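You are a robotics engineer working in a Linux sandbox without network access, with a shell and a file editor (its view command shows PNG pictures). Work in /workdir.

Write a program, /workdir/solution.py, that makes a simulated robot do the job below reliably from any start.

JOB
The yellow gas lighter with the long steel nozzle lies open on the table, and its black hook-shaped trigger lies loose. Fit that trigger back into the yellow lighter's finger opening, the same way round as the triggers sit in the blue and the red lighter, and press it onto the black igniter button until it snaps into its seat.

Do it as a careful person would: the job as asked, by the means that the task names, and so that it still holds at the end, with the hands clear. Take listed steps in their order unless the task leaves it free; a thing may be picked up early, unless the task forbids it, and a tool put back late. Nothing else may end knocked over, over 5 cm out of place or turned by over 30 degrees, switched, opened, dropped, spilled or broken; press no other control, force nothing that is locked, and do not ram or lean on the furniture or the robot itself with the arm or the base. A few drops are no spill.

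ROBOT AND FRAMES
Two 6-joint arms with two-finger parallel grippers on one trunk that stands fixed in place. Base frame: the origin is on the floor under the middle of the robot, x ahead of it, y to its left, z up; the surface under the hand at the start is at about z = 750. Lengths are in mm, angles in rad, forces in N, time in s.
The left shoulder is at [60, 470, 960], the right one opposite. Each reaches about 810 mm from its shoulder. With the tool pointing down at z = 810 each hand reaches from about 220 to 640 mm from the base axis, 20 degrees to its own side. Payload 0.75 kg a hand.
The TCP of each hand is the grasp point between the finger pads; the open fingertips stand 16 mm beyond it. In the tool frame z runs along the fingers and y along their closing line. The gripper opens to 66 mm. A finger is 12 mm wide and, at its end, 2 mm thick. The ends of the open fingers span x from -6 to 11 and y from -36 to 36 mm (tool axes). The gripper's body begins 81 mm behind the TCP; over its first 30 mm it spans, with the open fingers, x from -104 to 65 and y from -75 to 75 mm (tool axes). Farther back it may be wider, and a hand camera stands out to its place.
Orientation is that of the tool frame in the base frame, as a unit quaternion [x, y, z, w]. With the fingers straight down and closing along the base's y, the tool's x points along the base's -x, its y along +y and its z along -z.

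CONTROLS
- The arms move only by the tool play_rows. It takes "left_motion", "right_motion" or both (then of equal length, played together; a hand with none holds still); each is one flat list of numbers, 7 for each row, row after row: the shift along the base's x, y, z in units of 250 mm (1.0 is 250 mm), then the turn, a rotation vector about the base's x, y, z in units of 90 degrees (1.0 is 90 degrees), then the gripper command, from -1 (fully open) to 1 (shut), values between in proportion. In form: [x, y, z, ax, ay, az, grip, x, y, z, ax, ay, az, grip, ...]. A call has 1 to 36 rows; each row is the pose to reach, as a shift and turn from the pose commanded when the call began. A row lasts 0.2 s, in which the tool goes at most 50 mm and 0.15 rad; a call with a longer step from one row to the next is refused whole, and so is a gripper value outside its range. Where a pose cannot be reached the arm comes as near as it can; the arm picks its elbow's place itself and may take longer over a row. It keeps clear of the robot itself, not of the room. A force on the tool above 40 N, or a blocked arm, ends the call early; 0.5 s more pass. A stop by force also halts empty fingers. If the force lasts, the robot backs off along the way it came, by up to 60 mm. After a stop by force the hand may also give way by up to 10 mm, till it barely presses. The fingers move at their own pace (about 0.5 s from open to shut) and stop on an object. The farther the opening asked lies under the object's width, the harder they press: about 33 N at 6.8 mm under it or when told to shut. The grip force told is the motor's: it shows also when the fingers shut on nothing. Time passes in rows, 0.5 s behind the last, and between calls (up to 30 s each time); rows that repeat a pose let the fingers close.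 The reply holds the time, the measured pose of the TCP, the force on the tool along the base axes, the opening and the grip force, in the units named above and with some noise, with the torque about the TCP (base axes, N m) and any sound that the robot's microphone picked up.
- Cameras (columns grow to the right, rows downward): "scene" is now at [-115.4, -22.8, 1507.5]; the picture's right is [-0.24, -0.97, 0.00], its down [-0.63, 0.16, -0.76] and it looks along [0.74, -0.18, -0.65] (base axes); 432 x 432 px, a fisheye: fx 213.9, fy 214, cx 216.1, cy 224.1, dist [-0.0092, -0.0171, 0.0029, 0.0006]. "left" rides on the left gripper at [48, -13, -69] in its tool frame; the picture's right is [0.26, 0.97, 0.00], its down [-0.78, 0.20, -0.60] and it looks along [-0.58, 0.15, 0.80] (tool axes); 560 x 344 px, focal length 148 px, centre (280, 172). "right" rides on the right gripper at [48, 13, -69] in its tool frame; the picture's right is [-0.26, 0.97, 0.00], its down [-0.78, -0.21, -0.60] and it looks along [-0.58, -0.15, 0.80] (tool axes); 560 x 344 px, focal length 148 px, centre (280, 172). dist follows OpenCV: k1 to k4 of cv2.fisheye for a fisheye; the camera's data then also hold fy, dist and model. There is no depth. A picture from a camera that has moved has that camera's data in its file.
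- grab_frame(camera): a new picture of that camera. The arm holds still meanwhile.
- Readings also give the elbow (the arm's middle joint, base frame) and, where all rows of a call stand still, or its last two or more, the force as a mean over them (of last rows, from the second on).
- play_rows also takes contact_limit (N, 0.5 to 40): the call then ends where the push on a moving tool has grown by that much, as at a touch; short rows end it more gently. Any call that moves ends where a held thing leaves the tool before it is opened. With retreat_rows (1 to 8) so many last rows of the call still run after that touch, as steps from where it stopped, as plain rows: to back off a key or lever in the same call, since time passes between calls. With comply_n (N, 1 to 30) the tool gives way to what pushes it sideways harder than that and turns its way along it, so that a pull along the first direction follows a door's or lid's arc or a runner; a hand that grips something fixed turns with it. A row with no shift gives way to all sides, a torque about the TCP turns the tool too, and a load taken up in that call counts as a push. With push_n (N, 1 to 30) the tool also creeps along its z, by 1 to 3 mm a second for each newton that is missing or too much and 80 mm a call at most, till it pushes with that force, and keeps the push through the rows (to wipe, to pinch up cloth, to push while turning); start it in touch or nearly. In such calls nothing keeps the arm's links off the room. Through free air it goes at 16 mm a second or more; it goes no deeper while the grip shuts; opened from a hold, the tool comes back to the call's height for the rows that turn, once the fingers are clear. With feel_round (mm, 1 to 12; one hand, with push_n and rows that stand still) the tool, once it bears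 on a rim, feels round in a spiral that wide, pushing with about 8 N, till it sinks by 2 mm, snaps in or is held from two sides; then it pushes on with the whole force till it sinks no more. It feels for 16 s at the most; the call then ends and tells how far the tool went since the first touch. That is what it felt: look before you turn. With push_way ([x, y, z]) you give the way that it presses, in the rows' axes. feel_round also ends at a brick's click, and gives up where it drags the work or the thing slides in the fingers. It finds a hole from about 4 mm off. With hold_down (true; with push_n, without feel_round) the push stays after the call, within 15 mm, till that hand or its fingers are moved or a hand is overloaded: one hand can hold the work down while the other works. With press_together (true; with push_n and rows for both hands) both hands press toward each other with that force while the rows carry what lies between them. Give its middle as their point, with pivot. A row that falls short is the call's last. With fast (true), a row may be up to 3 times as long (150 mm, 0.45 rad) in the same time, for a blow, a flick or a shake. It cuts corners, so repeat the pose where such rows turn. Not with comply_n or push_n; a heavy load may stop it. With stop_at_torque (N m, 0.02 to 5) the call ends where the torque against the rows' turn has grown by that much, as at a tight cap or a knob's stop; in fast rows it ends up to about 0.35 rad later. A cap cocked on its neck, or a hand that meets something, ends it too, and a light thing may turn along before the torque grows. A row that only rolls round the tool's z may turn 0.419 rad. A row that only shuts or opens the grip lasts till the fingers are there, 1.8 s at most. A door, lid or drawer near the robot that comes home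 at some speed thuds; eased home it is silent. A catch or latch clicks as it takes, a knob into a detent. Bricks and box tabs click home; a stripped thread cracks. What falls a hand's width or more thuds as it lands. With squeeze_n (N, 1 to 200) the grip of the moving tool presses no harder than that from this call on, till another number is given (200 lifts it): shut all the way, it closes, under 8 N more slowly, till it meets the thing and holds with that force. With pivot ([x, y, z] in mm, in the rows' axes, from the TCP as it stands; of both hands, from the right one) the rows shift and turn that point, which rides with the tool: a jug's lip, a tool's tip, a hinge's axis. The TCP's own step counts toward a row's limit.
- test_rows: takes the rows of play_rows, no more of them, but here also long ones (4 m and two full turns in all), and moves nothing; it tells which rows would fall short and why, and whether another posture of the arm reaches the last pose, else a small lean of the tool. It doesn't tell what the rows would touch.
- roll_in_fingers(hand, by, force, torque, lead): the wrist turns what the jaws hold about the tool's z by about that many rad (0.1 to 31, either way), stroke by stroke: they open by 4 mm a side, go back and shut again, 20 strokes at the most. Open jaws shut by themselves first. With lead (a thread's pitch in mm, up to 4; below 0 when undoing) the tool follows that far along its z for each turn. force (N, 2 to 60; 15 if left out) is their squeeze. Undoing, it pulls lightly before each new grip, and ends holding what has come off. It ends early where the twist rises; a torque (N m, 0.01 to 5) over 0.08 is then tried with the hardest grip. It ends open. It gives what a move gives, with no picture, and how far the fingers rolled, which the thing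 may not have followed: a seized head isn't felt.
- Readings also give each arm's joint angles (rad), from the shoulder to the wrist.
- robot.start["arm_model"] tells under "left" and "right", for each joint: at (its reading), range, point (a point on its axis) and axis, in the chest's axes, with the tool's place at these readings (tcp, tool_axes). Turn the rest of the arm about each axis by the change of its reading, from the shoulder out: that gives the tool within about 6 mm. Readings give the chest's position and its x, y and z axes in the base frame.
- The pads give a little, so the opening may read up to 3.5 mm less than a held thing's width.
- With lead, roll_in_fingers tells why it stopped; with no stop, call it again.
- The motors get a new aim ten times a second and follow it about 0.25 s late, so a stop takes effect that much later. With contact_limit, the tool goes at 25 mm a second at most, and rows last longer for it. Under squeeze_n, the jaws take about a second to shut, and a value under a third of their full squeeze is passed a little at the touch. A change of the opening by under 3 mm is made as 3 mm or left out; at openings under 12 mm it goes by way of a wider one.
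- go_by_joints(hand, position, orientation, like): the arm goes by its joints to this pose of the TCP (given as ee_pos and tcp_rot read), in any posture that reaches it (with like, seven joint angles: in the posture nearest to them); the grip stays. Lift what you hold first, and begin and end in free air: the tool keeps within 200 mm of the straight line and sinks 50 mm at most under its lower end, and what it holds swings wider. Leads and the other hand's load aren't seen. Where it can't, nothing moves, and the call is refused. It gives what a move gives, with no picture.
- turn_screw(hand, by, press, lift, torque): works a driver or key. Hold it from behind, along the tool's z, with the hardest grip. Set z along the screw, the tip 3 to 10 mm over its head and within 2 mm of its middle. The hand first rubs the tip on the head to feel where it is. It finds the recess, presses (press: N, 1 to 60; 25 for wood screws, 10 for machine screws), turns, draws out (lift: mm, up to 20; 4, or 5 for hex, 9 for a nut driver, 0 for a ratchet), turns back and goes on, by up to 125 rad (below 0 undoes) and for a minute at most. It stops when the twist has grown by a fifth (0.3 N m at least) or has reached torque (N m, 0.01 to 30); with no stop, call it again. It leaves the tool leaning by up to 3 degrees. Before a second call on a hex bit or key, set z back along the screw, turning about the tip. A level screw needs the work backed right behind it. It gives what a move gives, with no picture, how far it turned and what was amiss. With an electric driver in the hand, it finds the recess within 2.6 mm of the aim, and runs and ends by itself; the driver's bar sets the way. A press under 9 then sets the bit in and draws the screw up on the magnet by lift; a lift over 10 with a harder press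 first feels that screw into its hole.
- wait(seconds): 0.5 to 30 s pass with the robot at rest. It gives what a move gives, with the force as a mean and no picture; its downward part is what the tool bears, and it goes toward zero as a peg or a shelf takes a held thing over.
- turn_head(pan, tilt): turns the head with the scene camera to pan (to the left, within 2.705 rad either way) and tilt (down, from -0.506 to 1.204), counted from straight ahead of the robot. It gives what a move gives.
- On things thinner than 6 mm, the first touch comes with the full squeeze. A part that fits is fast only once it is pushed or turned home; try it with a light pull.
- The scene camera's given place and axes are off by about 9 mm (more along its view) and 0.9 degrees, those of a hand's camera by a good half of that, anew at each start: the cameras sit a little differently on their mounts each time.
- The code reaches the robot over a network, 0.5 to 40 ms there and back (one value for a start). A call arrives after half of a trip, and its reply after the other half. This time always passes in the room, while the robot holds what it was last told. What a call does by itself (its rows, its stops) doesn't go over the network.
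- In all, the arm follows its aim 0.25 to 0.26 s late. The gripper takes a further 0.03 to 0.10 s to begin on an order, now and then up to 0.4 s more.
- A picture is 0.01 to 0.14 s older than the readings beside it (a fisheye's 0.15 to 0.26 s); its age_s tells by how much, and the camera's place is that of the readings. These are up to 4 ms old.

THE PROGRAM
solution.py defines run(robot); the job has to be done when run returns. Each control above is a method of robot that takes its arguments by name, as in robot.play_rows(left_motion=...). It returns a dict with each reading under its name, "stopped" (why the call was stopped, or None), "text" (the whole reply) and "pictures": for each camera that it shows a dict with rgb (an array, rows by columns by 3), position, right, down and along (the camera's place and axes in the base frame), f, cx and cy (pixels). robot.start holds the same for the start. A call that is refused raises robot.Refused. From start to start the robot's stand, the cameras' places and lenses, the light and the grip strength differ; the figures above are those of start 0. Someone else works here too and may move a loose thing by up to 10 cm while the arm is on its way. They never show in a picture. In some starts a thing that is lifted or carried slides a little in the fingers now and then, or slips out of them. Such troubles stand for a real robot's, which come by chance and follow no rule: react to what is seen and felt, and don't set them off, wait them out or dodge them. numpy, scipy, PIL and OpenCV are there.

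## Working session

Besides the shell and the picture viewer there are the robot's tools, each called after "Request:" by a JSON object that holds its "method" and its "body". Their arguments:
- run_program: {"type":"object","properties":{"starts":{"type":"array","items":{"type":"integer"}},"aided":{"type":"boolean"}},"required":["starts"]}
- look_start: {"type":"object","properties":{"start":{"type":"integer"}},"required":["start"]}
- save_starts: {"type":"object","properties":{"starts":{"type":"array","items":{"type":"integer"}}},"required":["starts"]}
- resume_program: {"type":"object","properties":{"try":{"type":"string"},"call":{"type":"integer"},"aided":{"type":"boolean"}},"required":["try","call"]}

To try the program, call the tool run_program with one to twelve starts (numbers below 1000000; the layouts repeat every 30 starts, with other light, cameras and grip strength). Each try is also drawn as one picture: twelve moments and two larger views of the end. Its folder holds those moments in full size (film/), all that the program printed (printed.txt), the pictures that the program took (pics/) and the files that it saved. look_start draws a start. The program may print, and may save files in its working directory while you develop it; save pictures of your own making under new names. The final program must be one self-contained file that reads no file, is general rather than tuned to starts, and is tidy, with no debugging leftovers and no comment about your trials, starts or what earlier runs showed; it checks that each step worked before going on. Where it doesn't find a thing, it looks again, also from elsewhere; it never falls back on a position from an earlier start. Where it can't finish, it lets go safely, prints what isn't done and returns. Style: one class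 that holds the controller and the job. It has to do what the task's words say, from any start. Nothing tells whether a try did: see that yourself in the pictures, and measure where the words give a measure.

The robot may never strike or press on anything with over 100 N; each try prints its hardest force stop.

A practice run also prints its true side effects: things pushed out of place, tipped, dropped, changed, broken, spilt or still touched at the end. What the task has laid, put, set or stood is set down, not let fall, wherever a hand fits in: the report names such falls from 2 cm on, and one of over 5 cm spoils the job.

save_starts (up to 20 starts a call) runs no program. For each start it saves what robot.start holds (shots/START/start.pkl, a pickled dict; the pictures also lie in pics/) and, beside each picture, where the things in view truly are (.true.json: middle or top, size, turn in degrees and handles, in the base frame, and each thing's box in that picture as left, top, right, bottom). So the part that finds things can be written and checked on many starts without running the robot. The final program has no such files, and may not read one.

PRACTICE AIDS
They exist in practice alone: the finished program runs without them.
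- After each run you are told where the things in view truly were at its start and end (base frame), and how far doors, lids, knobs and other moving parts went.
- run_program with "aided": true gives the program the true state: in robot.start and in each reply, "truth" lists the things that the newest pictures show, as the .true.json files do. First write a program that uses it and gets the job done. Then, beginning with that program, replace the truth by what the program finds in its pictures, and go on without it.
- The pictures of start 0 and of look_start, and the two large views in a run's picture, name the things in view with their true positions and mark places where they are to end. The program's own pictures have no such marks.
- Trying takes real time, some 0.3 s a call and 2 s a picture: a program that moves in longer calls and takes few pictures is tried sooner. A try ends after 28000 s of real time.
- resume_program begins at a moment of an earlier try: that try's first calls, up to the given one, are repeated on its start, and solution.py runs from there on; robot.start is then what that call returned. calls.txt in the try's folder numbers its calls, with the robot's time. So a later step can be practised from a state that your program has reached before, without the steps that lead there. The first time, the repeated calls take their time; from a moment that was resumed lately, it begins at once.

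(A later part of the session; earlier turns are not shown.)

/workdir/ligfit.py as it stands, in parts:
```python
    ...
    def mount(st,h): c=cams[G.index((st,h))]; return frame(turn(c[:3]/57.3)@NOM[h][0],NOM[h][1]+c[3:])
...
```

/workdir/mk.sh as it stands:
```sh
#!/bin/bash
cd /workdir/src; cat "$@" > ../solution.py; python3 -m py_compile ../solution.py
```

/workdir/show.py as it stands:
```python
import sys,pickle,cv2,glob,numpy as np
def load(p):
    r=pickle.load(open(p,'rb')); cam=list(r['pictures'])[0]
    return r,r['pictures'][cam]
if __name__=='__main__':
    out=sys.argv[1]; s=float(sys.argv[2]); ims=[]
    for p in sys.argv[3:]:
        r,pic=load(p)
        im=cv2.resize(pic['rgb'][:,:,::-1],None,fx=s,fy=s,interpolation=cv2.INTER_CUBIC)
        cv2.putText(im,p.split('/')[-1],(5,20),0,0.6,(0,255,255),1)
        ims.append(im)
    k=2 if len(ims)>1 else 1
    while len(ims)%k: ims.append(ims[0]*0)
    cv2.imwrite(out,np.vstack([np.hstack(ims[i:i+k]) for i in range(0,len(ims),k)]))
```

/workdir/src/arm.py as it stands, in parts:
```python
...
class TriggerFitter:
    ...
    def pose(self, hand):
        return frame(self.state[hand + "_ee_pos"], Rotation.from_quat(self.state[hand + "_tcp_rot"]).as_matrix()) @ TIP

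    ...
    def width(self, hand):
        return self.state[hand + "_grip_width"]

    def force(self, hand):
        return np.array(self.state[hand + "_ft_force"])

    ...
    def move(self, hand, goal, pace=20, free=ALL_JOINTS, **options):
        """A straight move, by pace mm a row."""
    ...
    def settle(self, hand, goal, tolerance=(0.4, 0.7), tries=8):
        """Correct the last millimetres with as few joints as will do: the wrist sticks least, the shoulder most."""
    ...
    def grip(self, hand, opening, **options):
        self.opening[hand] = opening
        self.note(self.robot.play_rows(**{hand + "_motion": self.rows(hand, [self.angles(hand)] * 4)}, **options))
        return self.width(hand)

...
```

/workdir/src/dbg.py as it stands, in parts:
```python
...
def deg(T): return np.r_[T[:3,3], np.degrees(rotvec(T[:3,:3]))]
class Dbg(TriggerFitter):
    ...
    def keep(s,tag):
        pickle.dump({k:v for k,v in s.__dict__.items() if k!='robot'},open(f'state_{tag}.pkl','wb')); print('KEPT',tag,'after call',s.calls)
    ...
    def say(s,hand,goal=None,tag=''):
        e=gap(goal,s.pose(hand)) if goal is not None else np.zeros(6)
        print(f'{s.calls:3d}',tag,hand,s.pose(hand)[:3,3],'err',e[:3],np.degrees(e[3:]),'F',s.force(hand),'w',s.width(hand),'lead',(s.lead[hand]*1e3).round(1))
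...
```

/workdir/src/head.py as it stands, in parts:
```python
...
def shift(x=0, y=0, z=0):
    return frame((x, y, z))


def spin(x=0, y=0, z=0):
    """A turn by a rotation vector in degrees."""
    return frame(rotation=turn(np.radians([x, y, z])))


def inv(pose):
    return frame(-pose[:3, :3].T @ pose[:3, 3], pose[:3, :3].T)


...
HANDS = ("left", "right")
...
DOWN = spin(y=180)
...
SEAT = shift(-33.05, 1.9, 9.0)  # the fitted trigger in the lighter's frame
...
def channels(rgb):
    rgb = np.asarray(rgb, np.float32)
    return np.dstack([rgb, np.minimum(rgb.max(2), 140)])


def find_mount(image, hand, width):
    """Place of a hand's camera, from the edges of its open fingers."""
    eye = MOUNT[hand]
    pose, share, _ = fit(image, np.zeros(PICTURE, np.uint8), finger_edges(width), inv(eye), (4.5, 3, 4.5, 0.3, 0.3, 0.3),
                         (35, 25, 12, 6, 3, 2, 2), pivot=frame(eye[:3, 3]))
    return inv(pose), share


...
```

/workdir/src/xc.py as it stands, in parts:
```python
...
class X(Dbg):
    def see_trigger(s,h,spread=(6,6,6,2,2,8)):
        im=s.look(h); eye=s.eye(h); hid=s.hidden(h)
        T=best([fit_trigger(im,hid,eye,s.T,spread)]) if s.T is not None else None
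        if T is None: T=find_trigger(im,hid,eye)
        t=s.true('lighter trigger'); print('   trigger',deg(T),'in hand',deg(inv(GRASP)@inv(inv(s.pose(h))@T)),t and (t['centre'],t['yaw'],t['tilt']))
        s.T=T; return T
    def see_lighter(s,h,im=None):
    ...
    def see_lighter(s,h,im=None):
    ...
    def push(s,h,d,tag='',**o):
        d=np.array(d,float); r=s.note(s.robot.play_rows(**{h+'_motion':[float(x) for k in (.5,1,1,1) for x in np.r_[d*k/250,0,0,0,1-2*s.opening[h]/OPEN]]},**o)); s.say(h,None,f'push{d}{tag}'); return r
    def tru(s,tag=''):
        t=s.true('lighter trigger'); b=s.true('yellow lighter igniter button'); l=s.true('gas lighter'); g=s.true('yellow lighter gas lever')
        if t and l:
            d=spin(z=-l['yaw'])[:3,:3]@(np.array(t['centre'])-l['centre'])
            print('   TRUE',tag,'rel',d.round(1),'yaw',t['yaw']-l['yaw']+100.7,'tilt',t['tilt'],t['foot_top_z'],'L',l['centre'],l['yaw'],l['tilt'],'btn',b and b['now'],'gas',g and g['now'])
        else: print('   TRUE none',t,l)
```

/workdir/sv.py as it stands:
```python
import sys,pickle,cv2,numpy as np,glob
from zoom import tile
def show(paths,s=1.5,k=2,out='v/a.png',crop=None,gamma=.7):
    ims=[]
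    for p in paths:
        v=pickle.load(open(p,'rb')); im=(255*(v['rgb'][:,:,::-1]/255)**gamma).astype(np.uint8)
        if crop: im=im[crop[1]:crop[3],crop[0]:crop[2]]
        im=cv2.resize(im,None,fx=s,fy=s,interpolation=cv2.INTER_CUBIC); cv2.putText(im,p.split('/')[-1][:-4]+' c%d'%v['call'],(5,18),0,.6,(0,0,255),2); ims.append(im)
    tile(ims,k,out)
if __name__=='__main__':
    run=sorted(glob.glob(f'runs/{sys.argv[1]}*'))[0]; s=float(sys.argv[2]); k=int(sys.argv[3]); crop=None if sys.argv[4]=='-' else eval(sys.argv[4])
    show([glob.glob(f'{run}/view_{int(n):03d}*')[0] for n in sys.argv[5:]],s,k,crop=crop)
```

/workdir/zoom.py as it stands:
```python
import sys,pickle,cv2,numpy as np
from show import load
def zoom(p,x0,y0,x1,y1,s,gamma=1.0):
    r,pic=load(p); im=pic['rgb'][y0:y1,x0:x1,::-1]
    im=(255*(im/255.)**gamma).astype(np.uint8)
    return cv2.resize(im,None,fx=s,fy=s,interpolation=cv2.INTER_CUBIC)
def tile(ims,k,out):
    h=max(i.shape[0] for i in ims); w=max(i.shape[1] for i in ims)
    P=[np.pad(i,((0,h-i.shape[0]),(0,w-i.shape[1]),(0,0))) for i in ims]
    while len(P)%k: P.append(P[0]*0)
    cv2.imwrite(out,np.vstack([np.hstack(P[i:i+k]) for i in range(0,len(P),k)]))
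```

View /workdir/v/a.png

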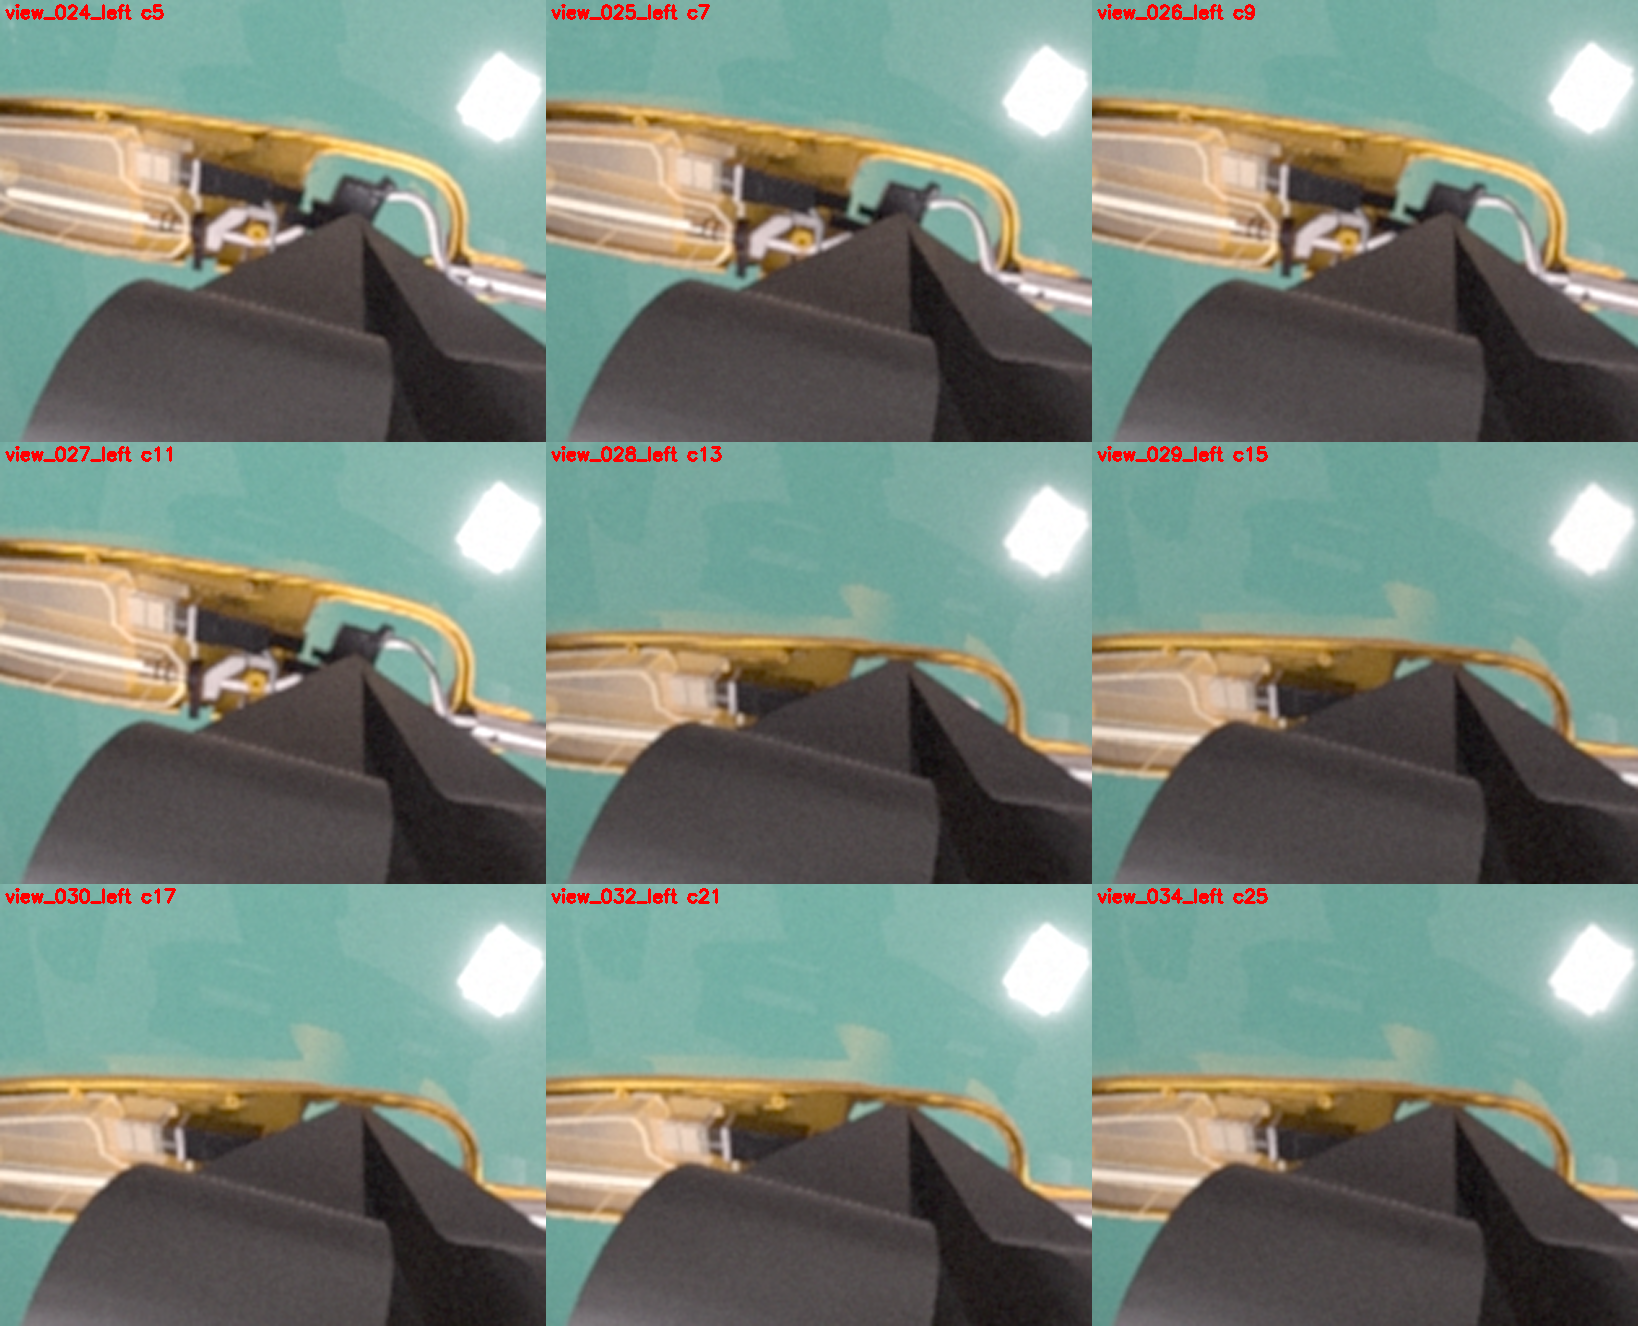

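```bash
cd /workdir; rm -f v/a.png; python3 - <<'E'
import pickle,cv2,numpy as np,glob
from zoom import tile
ims=[]
fs=sorted(glob.glob('runs/005_start20/shot_*_left_L.pkl'))
for f in fs[::2][:16]:
    v=pickle.load(open(f,'rb'))
    rgb=v['pictures']['left']['rgb']
    im=(255*(rgb[:,:,::-1]/255)**.8).astype(np.uint8); cv2.putText(im,f[-14:-11],(5,20),0,.7,(0,0,255),2)
    ims.append(cv2.resize(im,None,fx=.72,fy=.72,interpolation=cv2.INTER_AREA))
tile(ims,4,'v/a.png')
E
```

```text
(no output)
```

View /workdir/v/a.png

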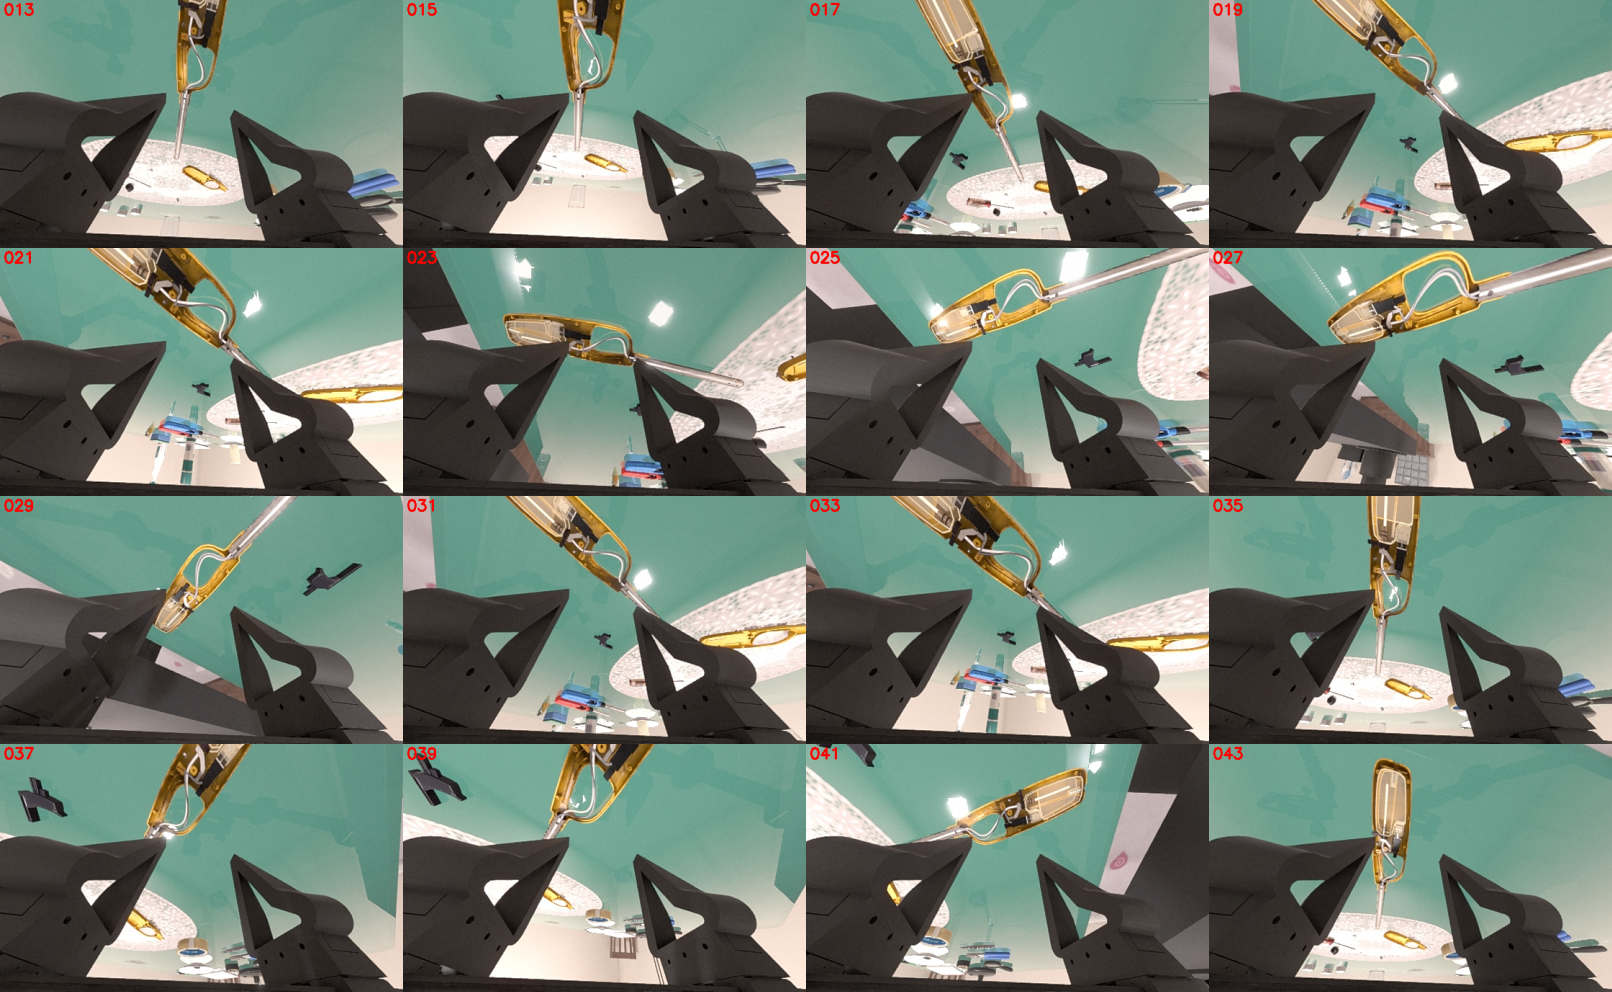

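```bash
cd /workdir; rm -f v/a.png; python3 - <<'E'
import pickle,cv2,numpy as np,glob
from zoom import tile
ims=[]
for n,(cx,cy) in ((15,(255,70)),(21,(260,70)),(27,(280,62)),(37,(260,65)),(39,(265,62)),(41,(270,95))):
    v=pickle.load(open(f'runs/005_start20/shot_{n:03d}_left_L.pkl','rb'))
    rgb=v['pictures']['left']['rgb']
    im=(255*(rgb[:,:,::-1]/255)**.8).astype(np.uint8)[max(cy-62,0):max(cy-62,0)+124,cx-62:cx+62]
    ims.append(cv2.resize(im,None,fx=4.4,fy=4.4,interpolation=cv2.INTER_CUBIC))
tile(ims,3,'v/a.png')
E
```

```text
(no output)
```

View /workdir/v/a.png

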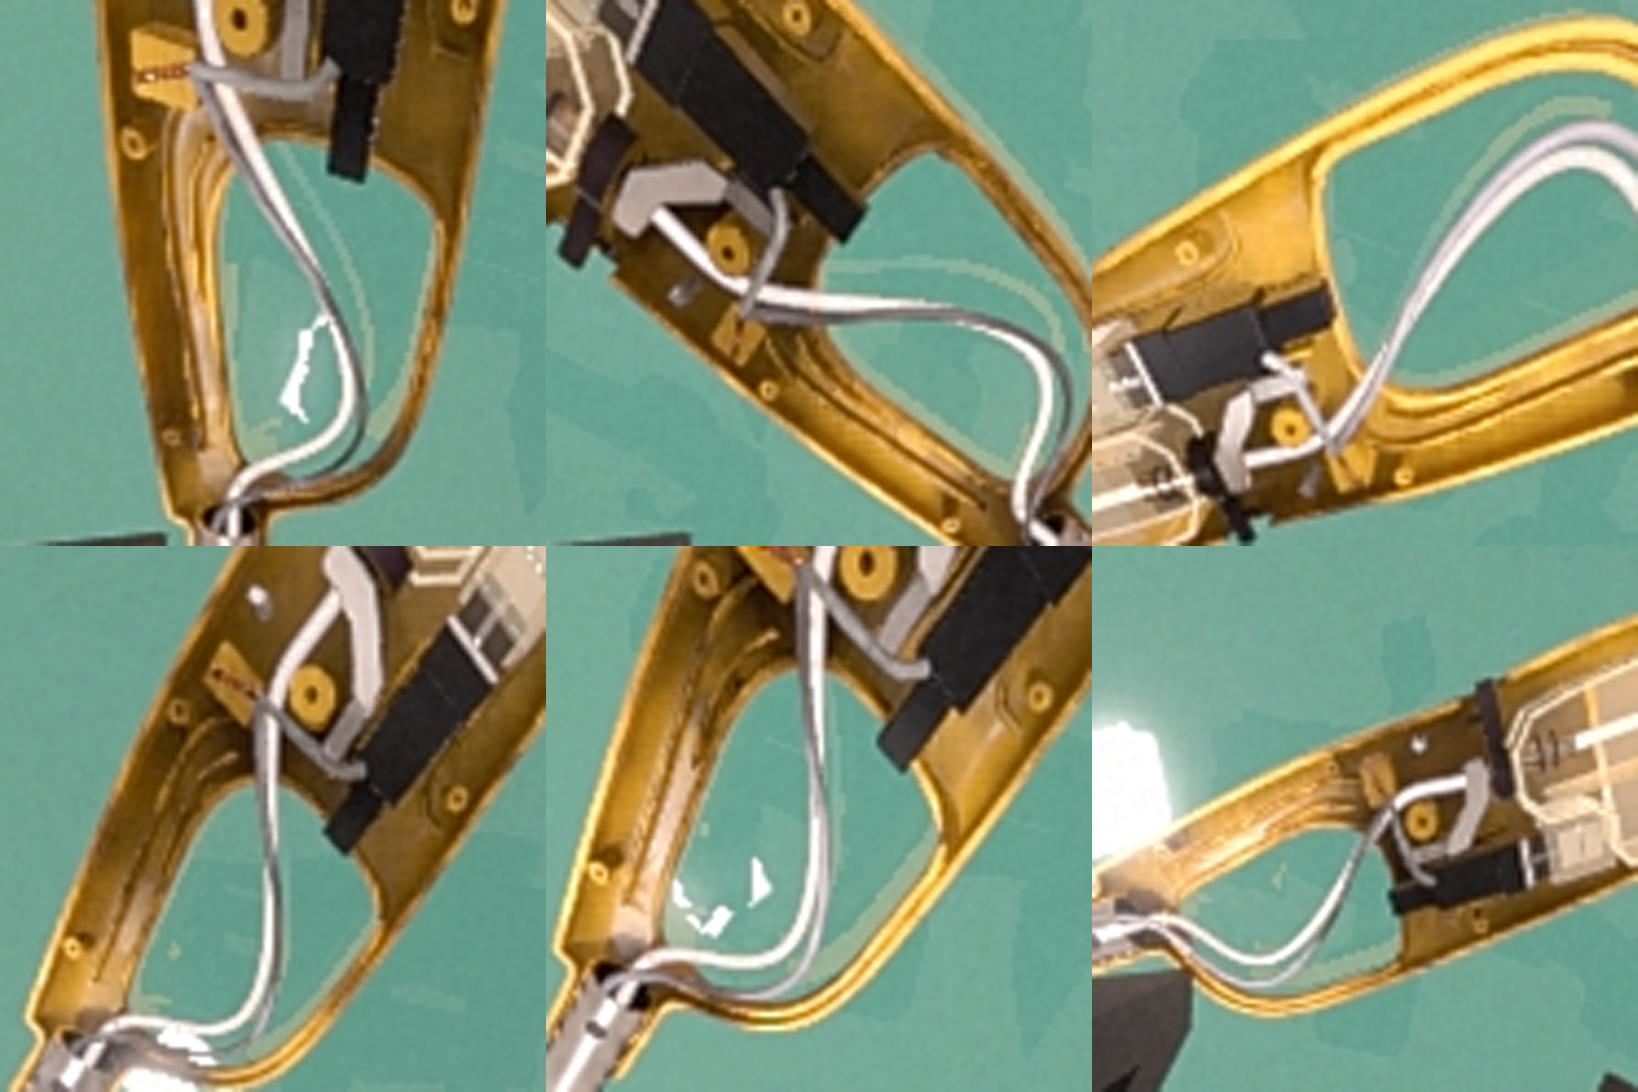

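```bash
cd /workdir; cat > src/x8.py <<'E'
def run(robot):
    c=X(robot,'/workdir/runs/015_start0/state_over.pkl'); h='left'; c.calls=0; c.verbose=False
    rel=lambda: deg(inv(c.L[h])@c.pose(h)@inv(DOWN))
    P=shift(-23,6.5,0)@spin(z=-90)@DOWN
    for up in (15,8):
        g=c.L[h]@shift(z=up)@P; ok=c.settle(h,g,(.5,1),tries=8); c.see_lighter(h); print(up,ok,rel()); c.tru()
    for w in (13,21,25,19,15,11,7):
        print(w,c.grip(h,w),c.force(h)); c.see_lighter(h); print(rel()[:3]); c.tru()
    c.move(h,shift(z=14)@c.pose(h),5); c.grip(h,19); c.see_lighter(h); c.tru('up')
    P=SEAT@shift(2.3,-1.3,0)@spin(z=-7)@shift(-6.5,9.5,0)@spin(z=-90+8)@DOWN
    for up in (12,7,2):
        g=c.L[h]@shift(z=up)@P; ok=c.settle(h,g,(.5,1),tries=8); c.see_lighter(h); print(up,ok,rel()); c.tru()
    print(c.grip(h,0)); c.see_lighter(h); c.tru('gripped')
    c.keep('regrip')
    for k in range(3):
        c.move(h,shift(z=4)@c.pose(h),4); c.see_lighter(h); print(rel()); c.tru('lift')
E
./mk.sh head.py arm.py dbg.py xc.py x8.py
```

```text
(no output)
```

Request:
{"method": "resume_program", "body": {"try": "015_start0", "call": 98, "aided": true}}

```text
start 0: the program ran to its end; ended at 134 s after 46 calls; force stops 0; side effects: lighter trigger is still touched; picture: runs/023_start0/film.png
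truly, at the start (base frame, mm): yellow lighter igniter button middle [277.0, 111.0, 759.0], slid to -0.0 (shut 0.0, open 4.0); lighter trigger middle [385.0, 13.0, 754.0], turned -90.0 degrees; ignition wire middle [305.0, 108.0, 761.0]; gas lighter middle [331.0, 105.0, 757.0], turned 0.0 degrees; gas hose middle [298.0, 105.0, 756.0]; yellow lighter gas lever middle [266.0, 101.0, 761.0], slid to -0.0 (shut 0.0, open 4.0); tape roll middle [572.0, 345.0, 763.0], turned -70.0 degrees; lighter cover middle [548.0, 184.0, 755.0], turned 58.0 degrees; small screwdriver middle [575.0, -7.0, 758.0], turned 51.0 degrees; tweezers middle [505.0, 476.0, 754.0], turned -8.0 degrees; lighter cover middle [525.0, -243.0, 764.0], turned 3.0 degrees; lighter trigger middle [548.0, -239.0, 759.0], turned -90.0 degrees; gas lighter middle [581.0, -240.0, 757.0], turned 3.0 degrees; pliers middle [498.0, 562.0, 758.0], turned -22.0 degrees; tape tile middle [635.0, 425.0, 751.0], turned -82.0 degrees; lighter collar middle [640.0, -16.0, 759.0], turned -174.0 degrees
truly, at the end (base frame, mm): yellow lighter igniter button middle [276.0, 106.0, 759.0], slid to -0.0 (shut 0.0, open 4.0); lighter trigger middle [300.0, 101.0, 769.0], turned -105.0 degrees; gas lighter middle [331.0, 103.0, 757.0], turned 4.0 degrees; gas hose middle [297.0, 100.0, 755.0]; ignition wire middle [304.0, 103.0, 756.0]; yellow lighter gas lever middle [266.0, 95.0, 761.0], slid to -0.0 (shut 0.0, open 4.0); yellow lighter flame lever middle [257.0, 82.0, 759.0], turned to 0.0 degrees (shut -14.0, open 14.0); lighter cover middle [548.0, 184.0, 755.0], turned 58.0 degrees; lighter cover middle [525.0, -243.0, 764.0], turned 3.0 degrees; lighter cover middle [535.0, -317.0, 764.0], turned -4.0 degrees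; small screwdriver middle [575.0, -7.0, 758.0], turned 51.0 degrees; gas lighter middle [581.0, -240.0, 757.0], turned 3.0 degrees; lighter trigger middle [548.0, -239.0, 759.0], turned -90.0 degrees; lace mat middle [600.0, 100.0, 750.0], its own corners [[476.0, 273.0, 750.0], [476.0, -73.0, 750.0], [724.0, -74.0, 750.0], [724.0, 273.0, 750.0]], 100% lying open; gas lighter middle [592.0, -320.0, 757.0], turned -4.0 degrees; lighter trigger middle [558.0, -315.0, 759.0], turned -90.0 degrees
truly, parts that move: yellow lighter igniter button slides from 0 (shut) to 4 (open) mm: -0 at the start, -0 to 3.4 on the way, -0 at the end; yellow lighter gas lever slides from 0 (shut) to 4 (open) mm: -0 at the start, -0 to 3.3 on the way, -0 at the end; yellow lighter flame lever turns from -14 (shut) to 14 (open) degrees: 0 at the start, 0 to 0 on the way, 0 at the end
0 gas -0.0
21 15.7 [ 0.6 -1.1  0.7]
[-22.52   5.52   7.52]
   TRUE  rel [-34.1   0.6   1. ] yaw -2.299999999999997 tilt 5 [754.0, 765.0] L [332.0, 98.0, 758.0] -4.0 1 btn 1.0 gas 0.9
   call 15 TEXT ["left joints allow a turn about the tool's z of: [2.443, -3.491]", 'heard: click'] None
25 19.2 [-0.9  1.6 -0.2]
[-23.79   6.35   8.09]
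   TRUE  rel [-36.2   1.5   2. ] yaw -1.2999999999999972 tilt 5 [754.0, 765.0] L [333.0, 98.0, 758.0] -4.0 1 btn 3.4 gas 3.3
19 19.2 [-0.2  1.3  1. ]
[-23.8    6.32   8.07]
   TRUE  rel [-36.2   1.5   2. ] yaw -1.2999999999999972 tilt 5 [754.0, 765.0] L [333.0, 98.0, 758.0] -4.0 1 btn 3.4 gas 3.3
15 14.4 [ 3.2 -5.9  0.7]
[-21.49   6.68   7.97]
   TRUE  rel [-32.1   1.9   2. ] yaw -2.299999999999997 tilt 7 [752.0, 766.0] L [331.0, 98.0, 757.0] -2.0 2 btn -0.0 gas -0.0
11 11.2 [ 0.7 -0.3  3.2]
[-20.97   6.74   8.38]
   TRUE  rel [-32.    1.7   2. ] yaw -2.299999999999997 tilt 8 [753.0, 765.0] L [331.0, 99.0, 757.0] 3.0 2 btn -0.0 gas -0.0
7 6.4 [ 4.  -4.9  1.8]
[-18.38   6.71   8.67]
   TRUE  rel [-31.    1.1   2. ] yaw -7.299999999999997 tilt 8 [753.0, 765.0] L [328.0, 99.0, 757.0] 2.0 2 btn -0.0 gas -0.0
   TRUE up rel [-31.    1.6   2. ] yaw -8.299999999999997 tilt 6 [753.0, 765.0] L [328.0, 99.0, 757.0] 3.0 0 btn -0.0 gas -0.0
12 True [-36.23  11.12  21.39   0.35   1.83 -88.75]
   TRUE  rel [-31.    1.6   2. ] yaw -8.299999999999997 tilt 6 [753.0, 765.0] L [328.0, 99.0, 757.0] 3.0 0 btn -0.0 gas None
7 True [-36.7   10.49  15.21  -0.31   0.2  -88.99]
   TRUE  rel [-31.    1.6   2. ] yaw -8.299999999999997 tilt 6 [753.0, 765.0] L [328.0, 99.0, 757.0] 3.0 0 btn None gas None
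2 True [-35.75  10.3   11.03  -0.33  -0.95 -89.33]
   TRUE  rel [-30.    0.6   2. ] yaw -11.299999999999997 tilt 11 [750.0, 768.0] L [328.0, 99.0, 757.0] 3.0 0 btn None gas None
11.8
   TRUE gripped rel [-30.1   0.1   1. ] yaw -8.299999999999997 tilt 13 [749.0, 767.0] L [331.0, 101.0, 757.0] 4.0 0 btn None gas None
KEPT regrip after call 40
[-33.47  11.13  12.45   0.08  -0.61 -91.27]
   TRUE lift rel [-31.    1.2   2. ] yaw -8.299999999999997 tilt 12 [752.0, 769.0] L [331.0, 102.0, 758.0] 4.0 5 btn None gas None
[-37.2    9.53  17.33  -0.03  -0.62 -90.43]
   TRUE lift rel [-31.1   0.2   8. ] yaw -8.299999999999997 tilt 12 [756.0, 774.0] L [331.0, 103.0, 757.0] 4.0 0 btn -0.0 gas None
[-38.15  10.22  21.71   0.1   -0.63 -90.17]
   TRUE lift rel [-31.1   0.2  12. ] yaw -8.299999999999997 tilt 12 [761.0, 778.0] L [331.0, 103.0, 757.0] 4.0 0 btn -0.0 gas -0.0
```

```bash
cd /workdir; tail -32 runs/014_start0/printed.txt | cut -c1-200; echo; tail -30 runs/017_start0/printed.txt | cut -c1-200; tail -22 runs/017_start0/solution.py
```

```text
   lighter left [334.94 107.9  749.04   2.42  -0.67  -0.32] 0.55/46 ([332.0, 104.0, 757.0], 2.0, 0)
   seat err [0.88 1.72 1.04 6.41 1.34 1.93] 0.72/93 grasp [ 0.56 -1.56 -1.09  5.96  0.15  0.23] true (array([-33.,   1.,   4.]), -101.0, 3) btn -0.0
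11.8
  2  left [314.26  99.11 756.87] err [0. 0. 0.] [0. 0. 0.] F [ 0.9 -0.9 -0.3] w 11.8 lead [  0.3   5.4 -12.    0.4   1.8  -5.7]
{'name': 'lighter trigger', 'centre': [300.0, 102.0, 760.0], 'size': [28.0, 45.0, 8.0], 'yaw': -101.0, 'tilt': 1, 'foot_top_z': [756.0, 765.0]} {'name': 'gas lighter', 'centre': [332.0, 99.0, 757.0], 
{'name': 'lighter trigger', 'centre': [301.0, 100.0, 759.0], 'size': [28.0, 45.0, 8.0], 'yaw': -108.0, 'tilt': 6, 'foot_top_z': [753.0, 766.0]} {'name': 'gas lighter', 'centre': [332.0, 99.0, 757.0], 
{'name': 'lighter trigger', 'centre': [301.0, 100.0, 759.0], 'size': [28.0, 45.0, 8.0], 'yaw': -108.0, 'tilt': 6, 'foot_top_z': [753.0, 766.0]} {'name': 'gas lighter', 'centre': [332.0, 99.0, 757.0], 
KEPT free after call 9

   lighter left [333.84 108.99 747.95   2.43  -0.64  -3.32] 0.45/40 ([331.0, 105.0, 757.0], 0.0, 0)
   seat err [ 2.13 -0.06 13.96  2.94  2.47  2.24] 0.84/107 grasp [ 0.15 -0.59  0.53  0.63  0.19 -1.22] true (array([-31.,   1.,  15.]), -102.0, 5) btn -0.0
  8 up11 True left [315.27 100.   766.1 ] err [-0.07  0.27  0.28] [0.28 0.28 0.11] F [ 4.7 -6.  -4.3] w 1.9 lead [ 0.5 -5.2 -1.   1.2 -2.6  0.6]
   lighter left [334.33 108.91 747.98   2.44  -0.64  -3.11] 0.48/42 ([331.0, 105.0, 757.0], 0.0, 0)
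   seat err [ 1.91  1.2  11.32  0.69  0.15  2.05] 0.83/108 grasp [ 0.18 -0.71  0.43  1.05  0.34 -1.04] true (array([-31.,   2.,  12.]), -102.0, 2) btn -0.0
   TRUE  rel [-31.   2.  12.] yaw -1.2999999999999972 tilt 2 [765.0, 774.0] L [331.0, 105.0, 757.0] 0.0 0 btn -0.0 gas -0.0
 12 up7 True left [315.77  99.73 761.65] err [-0.1   0.12 -0.29] [-0.22 -0.56  0.05] F [ 4.7 -7.3 -3.6] w 1.9 lead [ 0.5 -4.6 -1.7  1.9 -1.8 -3.8]
   lighter left [334.62 109.13 748.02   2.45  -0.64  -2.93] 0.46/41 ([331.0, 105.0, 757.0], 0.0, 0)
   seat err [ 2.08  0.62  6.48 -0.47 -0.44  1.8 ] 0.77/99 grasp [ 0.14 -0.66  0.43  0.8   0.2  -1.15] true (array([-31.,   2.,   8.]), -102.0, 1) btn -0.0
   TRUE  rel [-31.   2.   8.] yaw -1.2999999999999972 tilt 1 [761.0, 769.0] L [331.0, 105.0, 757.0] 0.0 0 btn -0.0 gas -0.0
 21 up3.5 False left [316.33  99.49 758.72] err [ 0.07 -0.48  0.24] [-1.29 -0.99 -0.12] F [ 5.4 -9.4 -3.9] w 1.9 lead [ 0.6 -2.3  1.2 -3.6  5.4  6. ]
   lighter left [336.39 109.31 748.08   2.45  -0.66  -1.69] 0.55/48 ([333.0, 104.0, 757.0], 1.0, 0)
   seat err [ 0.9   0.87  3.21  0.65 -1.34  1.17] 0.69/90 grasp [ 0.27 -0.97  0.06  2.72  0.56 -0.69] true (array([-32.,   3.,   5.]), -102.0, 1) btn -0.0
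   TRUE  rel [-31.9   3.6   5. ] yaw -2.299999999999997 tilt 1 [758.0, 766.0] L [333.0, 104.0, 757.0] 1.0 0 btn -0.0 gas -0.0
KEPT down after call 22
5.8
 23  left [316.47  99.39 758.61] err [0. 0. 0.] [0. 0. 0.] F [ 2.9 -4.6  0.3] w 5.8 lead [ 0.6 -2.3  1.2 -3.6  5.4  6. ]
   TRUE  rel [-32.   3.   3.] yaw -1.2999999999999972 tilt 4 [755.0, 766.0] L [333.0, 102.0, 757.0] 0.0 0 btn -0.0 gas -0.0
19.5
 25  left [316.37  99.39 758.61] err [0. 0. 0.] [0. 0. 0.] F [ 1.1 -1.   0.4] w 19.5 lead [ 0.6 -2.3  1.2 -3.6  5.4  6. ]
   TRUE  rel [-32.2   1.8   4. ] yaw -0.29999999999999716 tilt 4 [755.0, 766.0] L [334.0, 95.0, 757.0] -4.0 0 btn -0.0 gas -0.0
   TRUE  rel [-31.1   1.4   2. ] yaw -8.299999999999997 tilt 6 [753.0, 766.0] L [334.0, 95.0, 757.0] -3.0 0 btn -0.0 gas -0.0
KEPT free after call 28
        t=s.true('gas lighter'); print('   lighter',h,deg(T),'%.2f/%d'%(sh,n),t and (t['centre'],t['yaw'],t['tilt']))
        s.L[h]=T; return T
    def push(s,h,d,tag='',**o):
        d=np.array(d,float); r=s.note(s.robot.play_rows(**{h+'_motion':[float(x) for k in (.5,1,1,1) for x in np.r_[d*k/250,0,0,0,1-2*s.opening[h]/OPEN]]},**o)); s.say(h,None,f'push{d}{tag}'); return r
    def tru(s,tag=''):
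        t=s.true('lighter trigger'); b=s.true('yellow lighter igniter button'); l=s.true('gas lighter'); g=s.true('yellow lighter gas lever')
        if t and l:
            d=spin(z=-l['yaw'])[:3,:3]@(np.array(t['centre'])-l['centre'])
            print('   TRUE',tag,'rel',d.round(1),'yaw',t['yaw']-l['yaw']+100.7,'tilt',t['tilt'],t['foot_top_z'],'L',l['centre'],l['yaw'],l['tilt'],'btn',b and b['now'],'gas',g and g['now'])
        else: print('   TRUE none',t,l)
def run(robot):
    c=X(robot,'/workdir/runs/010_start0/state_hover.pkl'); h='left'; c.calls=0
    c.L[h]=shift(334,110.6,748)@spin(2.4,-.7,-.5); c.G=inv(GRASP@shift(.03,-.42,.64)@spin(0,-.2,-1.35))
    c.see_both()
    for up in (11,7,3.5):
        g=c.to_seat(shift(2.5,0.7,up)@spin(z=2)); ok=c.settle(h,g,tries=8); c.say(h,g,f'up{up} {ok}'); c.see_both(); c.tru()
    c.keep('down')
    print(c.grip(h,6)); c.say(h); c.look(h); c.tru()
    print(c.grip(h,20)); c.say(h); c.look(h); c.tru()
    c.G=None
    c.move(h,shift(z=15)@c.pose(h),5); c.look(h); c.tru()
    c.keep('free')
```

```bash
cd /workdir; cat > src/x9.py <<'E'
GRASP = shift(-6.5, 9.8, -1.0) @ spin(z=-90-8) @ DOWN
def run(robot):
    c=X(robot); c.L={}; c.G=None; c.T=None
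    for h in HANDS: c.mount[h],sh=find_mount(channels(robot.start['pictures'][h]['rgb']),h,c.width(h))
    print(deg(c.mount['left']))
    c.move('right',shift(300,-250,920)@DOWN)
    h='left'
    c.move(h,shift(320,80,920)@DOWN); c.see_lighter(h); print(deg(c.L[h]))
    c.move(h,shift(400,20,860)@DOWN); c.see_trigger(h)
    c.opening[h]=26
    c.move(h,shift(z=45)@c.T@GRASP); c.see_trigger(h)
    for up in (25,14,6,2):
        g=c.T@shift(z=up)@GRASP; c.move(h,g,5) if up>20 else None; ok=c.settle(h,g,(.7,1)); c.say(h,g,f'up{up} {ok}'); c.see_trigger(h)
    c.keep('around')
    for k in range(5):
        c.push(h,[0,0,-2.5]); c.see_trigger(h)
E
./mk.sh head.py arm.py dbg.py xc.py x9.py
```

```text
(no output)
```

Request:
{"method": "run_program", "body": {"starts": [0], "aided": true}}

```text
start 0: the program ran to its end; ended at 45 s after 44 calls; force stops 0; side effects: none; picture: runs/024_start0/film.png
truly, at the start (base frame, mm): yellow lighter igniter button middle [277.0, 111.0, 759.0], slid to -0.0 (shut 0.0, open 4.0); lighter trigger middle [385.0, 13.0, 754.0], turned -90.0 degrees; ignition wire middle [305.0, 108.0, 761.0]; gas lighter middle [331.0, 105.0, 757.0], turned 0.0 degrees; gas hose middle [298.0, 105.0, 756.0]; yellow lighter gas lever middle [266.0, 101.0, 761.0], slid to -0.0 (shut 0.0, open 4.0); tape roll middle [572.0, 345.0, 763.0], turned -70.0 degrees; lighter cover middle [548.0, 184.0, 755.0], turned 58.0 degrees; small screwdriver middle [575.0, -7.0, 758.0], turned 51.0 degrees; tweezers middle [505.0, 476.0, 754.0], turned -8.0 degrees; lighter cover middle [525.0, -243.0, 764.0], turned 3.0 degrees; lighter trigger middle [548.0, -239.0, 759.0], turned -90.0 degrees; gas lighter middle [581.0, -240.0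, 757.0], turned 3.0 degrees; pliers middle [498.0, 562.0, 758.0], turned -22.0 degrees; tape tile middle [635.0, 425.0, 751.0], turned -82.0 degrees; lighter collar middle [640.0, -16.0, 759.0], turned -174.0 degrees
truly, at the end (base frame, mm): yellow lighter igniter button middle [277.0, 111.0, 759.0], slid to -0.0 (shut 0.0, open 4.0); lighter trigger middle [385.0, 13.0, 754.0], turned -90.0 degrees; ignition wire middle [305.0, 108.0, 761.0]; gas hose middle [298.0, 105.0, 756.0]; gas lighter middle [331.0, 105.0, 757.0], turned 0.0 degrees; nozzle insulator middle [537.0, 45.0, 754.0], turned -62.0 degrees; small screwdriver middle [575.0, -7.0, 758.0], turned 51.0 degrees; lace mat middle [600.0, 100.0, 750.0], its own corners [[476.0, 273.0, 750.0], [476.0, -73.0, 750.0], [724.0, -74.0, 750.0], [724.0, 273.0, 750.0]], 100% lying open; lighter collar middle [640.0, -16.0, 759.0], turned -174.0 degrees; lighter cover middle [525.0, -243.0, 764.0], turned 3.0 degrees; lighter cover middle [535.0, -317.0, 764.0], turned -4.0 degrees; gas lighter middle [581.0, -240.0, 757.0], turned 3.0 degrees; lighter trigger middle [548.0, -239.0, 759.0], turned -90.0 degrees; gas lighter middle [592.0, -320.0, 757.0], turned -4.0 degrees; lighter trigger middle [558.0, -315.0, 759.0], turned -90.0 degrees; lighter collar middle [597.0, -246.0, 759.0], turned 5.0 degrees
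truly, parts that move: yellow lighter igniter button slides from 0 (shut) to 4 (open) mm: -0 at the start, -0 to -0 on the way, -0 at the end; yellow lighter gas lever slides from 0 (shut) to 4 (open) mm: -0 at the start, -0 to -0 on the way, -0 at the end; yellow lighter flame lever turns from -14 (shut) to 14 (open) degrees: 0 at the start, 0 to 0 on the way, 0 at the end
6 -0.23] [0.3  0.68 0.16] F [ 3.8 -5.9 -4. ] w 25.9 lead [ 0.4 -5.2  1.6 -0.4  4.3  0.6]
   trigger [387.96  14.5  748.51  -1.96  -0.09  11.39] in hand [ -0.01   0.62 -24.31   0.25   1.71  -0.34] ([385.0, 13.0, 754.0], -90.0, 0)
 21 up14 True left [379.01  23.33 760.21] err [-0.58  0.08 -0.97] [ 0.32 -0.09  0.01] F [-0.7 -0.2 -3.3] w 25.9 lead [  0.1  -3.2 -12.   -3.4   5.4   2.7]
   trigger [388.03  14.58 749.35  -1.36   1.01  11.25] in hand [  0.18  -0.89 -11.94  -1.23  -0.24  -0.14] ([385.0, 13.0, 754.0], -90.0, 0)
 27 up6 True left [380.03  23.65 754.35] err [0.2  0.6  0.09] [-1.47 -0.95  0.26] F [  9.5 -13.7  -4.7] w 25.9 lead [ 0.7 -1.5 -1.   3.6  1.8 -6. ]
   trigger [388.54  14.24 749.81  -1.17   0.75  11.32] in hand [ 0.98 -0.21 -5.66 -0.62 -1.72 -0.15] ([385.0, 13.0, 754.0], -90.0, 0)
 33 up2 True left [380.53  22.03 751.28] err [ 0.28 -0.57  0.57] [-1.05 -0.04  0.18] F [ 5.2 -7.9  2.2] w 25.9 lead [ 0.8  7.   1.4 -2.1  5.4  0.6]
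   trigger [388.28  14.43 750.11  -1.12   1.1   11.2 ] in hand [-0.8   0.47 -2.2  -0.34 -1.09 -0.27] ([385.0, 13.0, 754.0], -90.0, 0)
KEPT around after call 34
 35 push[ 0.   0.  -2.5] left [380.63  22.13 751.18] err [0. 0. 0.] [0. 0. 0.] F [ 12.3 -17.5   4.7] w 25.9 lead [ 0.8  7.   1.4 -2.1  5.4  0.6]
   trigger [388.32  14.46 749.94  -1.54   1.37  11.05] in hand [-0.77  0.5  -2.31 -0.6  -0.66 -0.42] ([385.0, 13.0, 754.0], -90.0, 0)
 37 push[ 0.   0.  -2.5] left [380.72  22.13 751.18] err [0. 0. 0.] [0. 0. 0.] F [  8.3 -13.7   8.6] w 26.2 lead [ 0.8  7.   1.4 -2.1  5.4  0.6]
   trigger [388.35  14.38 749.82  -1.56   1.38  11.32] in hand [-0.66  0.6  -2.43 -0.6  -0.64 -0.31] ([385.0, 13.0, 754.0], -90.0, 0)
 39 push[ 0.   0.  -2.5] left [380.85  22.05 751.29] err [0. 0. 0.] [0. 0. 0.] F [-7.1  9.1  8.4] w 26.2 lead [ 0.8  7.   1.4 -2.1  5.4  0.6]
   trigger [388.38  14.41 750.02  -1.29   1.45  11.24] in hand [-0.77  0.68 -2.29 -0.77 -0.83 -0.39] ([385.0, 13.0, 754.0], -90.0, 0)
 41 push[ 0.   0.  -2.5] left [380.9   22.05 751.29] err [0. 0. 0.] [0. 0. 0.] F [-7.5 10.6 11.4] w 26.2 lead [ 0.8  7.   1.4 -2.1  5.4  0.6]
   trigger [388.39  14.37 749.97  -1.35   1.34  11.09] in hand [-0.76  0.71 -2.35 -0.82 -0.78 -0.38] ([385.0, 13.0, 754.0], -90.0, 0)
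 43 push[ 0.   0.  -2.5] left [381.    22.05 751.29] err [0. 0. 0.] [0. 0. 0.] F [-8.  11.9 13.2] w 26.6 lead [ 0.8  7.   1.4 -2.1  5.4  0.6]
   trigger [388.47  14.28 749.8   -1.68   1.46  11.12] in hand [-0.68  0.73 -2.57 -0.93 -0.44 -0.35] ([385.0, 13.0, 754.0], -90.0, 0)
```

```bash
cd /workdir; head -12 runs/024_start0/printed.txt | cut -c1-190; ls runs/024_start0 | grep view | tail -3; rm -f v/a.png; python3 sv.py 024 4 2 "(190,90,390,240)" 5 6 7 12
```

```text
[ 41.97 -14.14 -83.38 -31.19 -23.87  72.43]
[329.24 109.96 759.95   1.81  -1.96  -1.3 ]
   trigger [384.74  19.07 749.77   1.87  -2.47  10.79] in hand [  -4.69   25.52 -105.34    3.39    0.95  -87.39] ([385.0, 13.0, 754.0], -90.0, 0)
   trigger [387.67  15.03 747.89  -0.61  -0.55  11.56] in hand [  4.18  -1.68 -45.88   0.11   2.76   0.66] ([385.0, 13.0, 754.0], -90.0, 0)
 16 up25 False left [380.16  23.62 771.49] err [ 1.08  0.06 -0.23] [0.3  0.68 0.16] F [ 3.8 -5.9 -4. ] w 25.9 lead [ 0.4 -5.2  1.6 -0.4  4.3  0.6]
   trigger [387.96  14.5  748.51  -1.96  -0.09  11.39] in hand [ -0.01   0.62 -24.31   0.25   1.71  -0.34] ([385.0, 13.0, 754.0], -90.0, 0)
 21 up14 True left [379.01  23.33 760.21] err [-0.58  0.08 -0.97] [ 0.32 -0.09  0.01] F [-0.7 -0.2 -3.3] w 25.9 lead [  0.1  -3.2 -12.   -3.4   5.4   2.7]
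   trigger [388.03  14.58 749.35  -1.36   1.01  11.25] in hand [  0.18  -0.89 -11.94  -1.23  -0.24  -0.14] ([385.0, 13.0, 754.0], -90.0, 0)
 27 up6 True left [380.03  23.65 754.35] err [0.2  0.6  0.09] [-1.47 -0.95  0.26] F [  9.5 -13.7  -4.7] w 25.9 lead [ 0.7 -1.5 -1.   3.6  1.8 -6. ]
   trigger [388.54  14.24 749.81  -1.17   0.75  11.32] in hand [ 0.98 -0.21 -5.66 -0.62 -1.72 -0.15] ([385.0, 13.0, 754.0], -90.0, 0)
 33 up2 True left [380.53  22.03 751.28] err [ 0.28 -0.57  0.57] [-1.05 -0.04  0.18] F [ 5.2 -7.9  2.2] w 25.9 lead [ 0.8  7.   1.4 -2.1  5.4  0.6]
   trigger [388.28  14.43 750.11  -1.12   1.1   11.2 ] in hand [-0.8   0.47 -2.2  -0.34 -1.09 -0.27] ([385.0, 13.0, 754.0], -90.0, 0)
view_010_left.pkl
view_011_left.pkl
view_012_left.pkl
```

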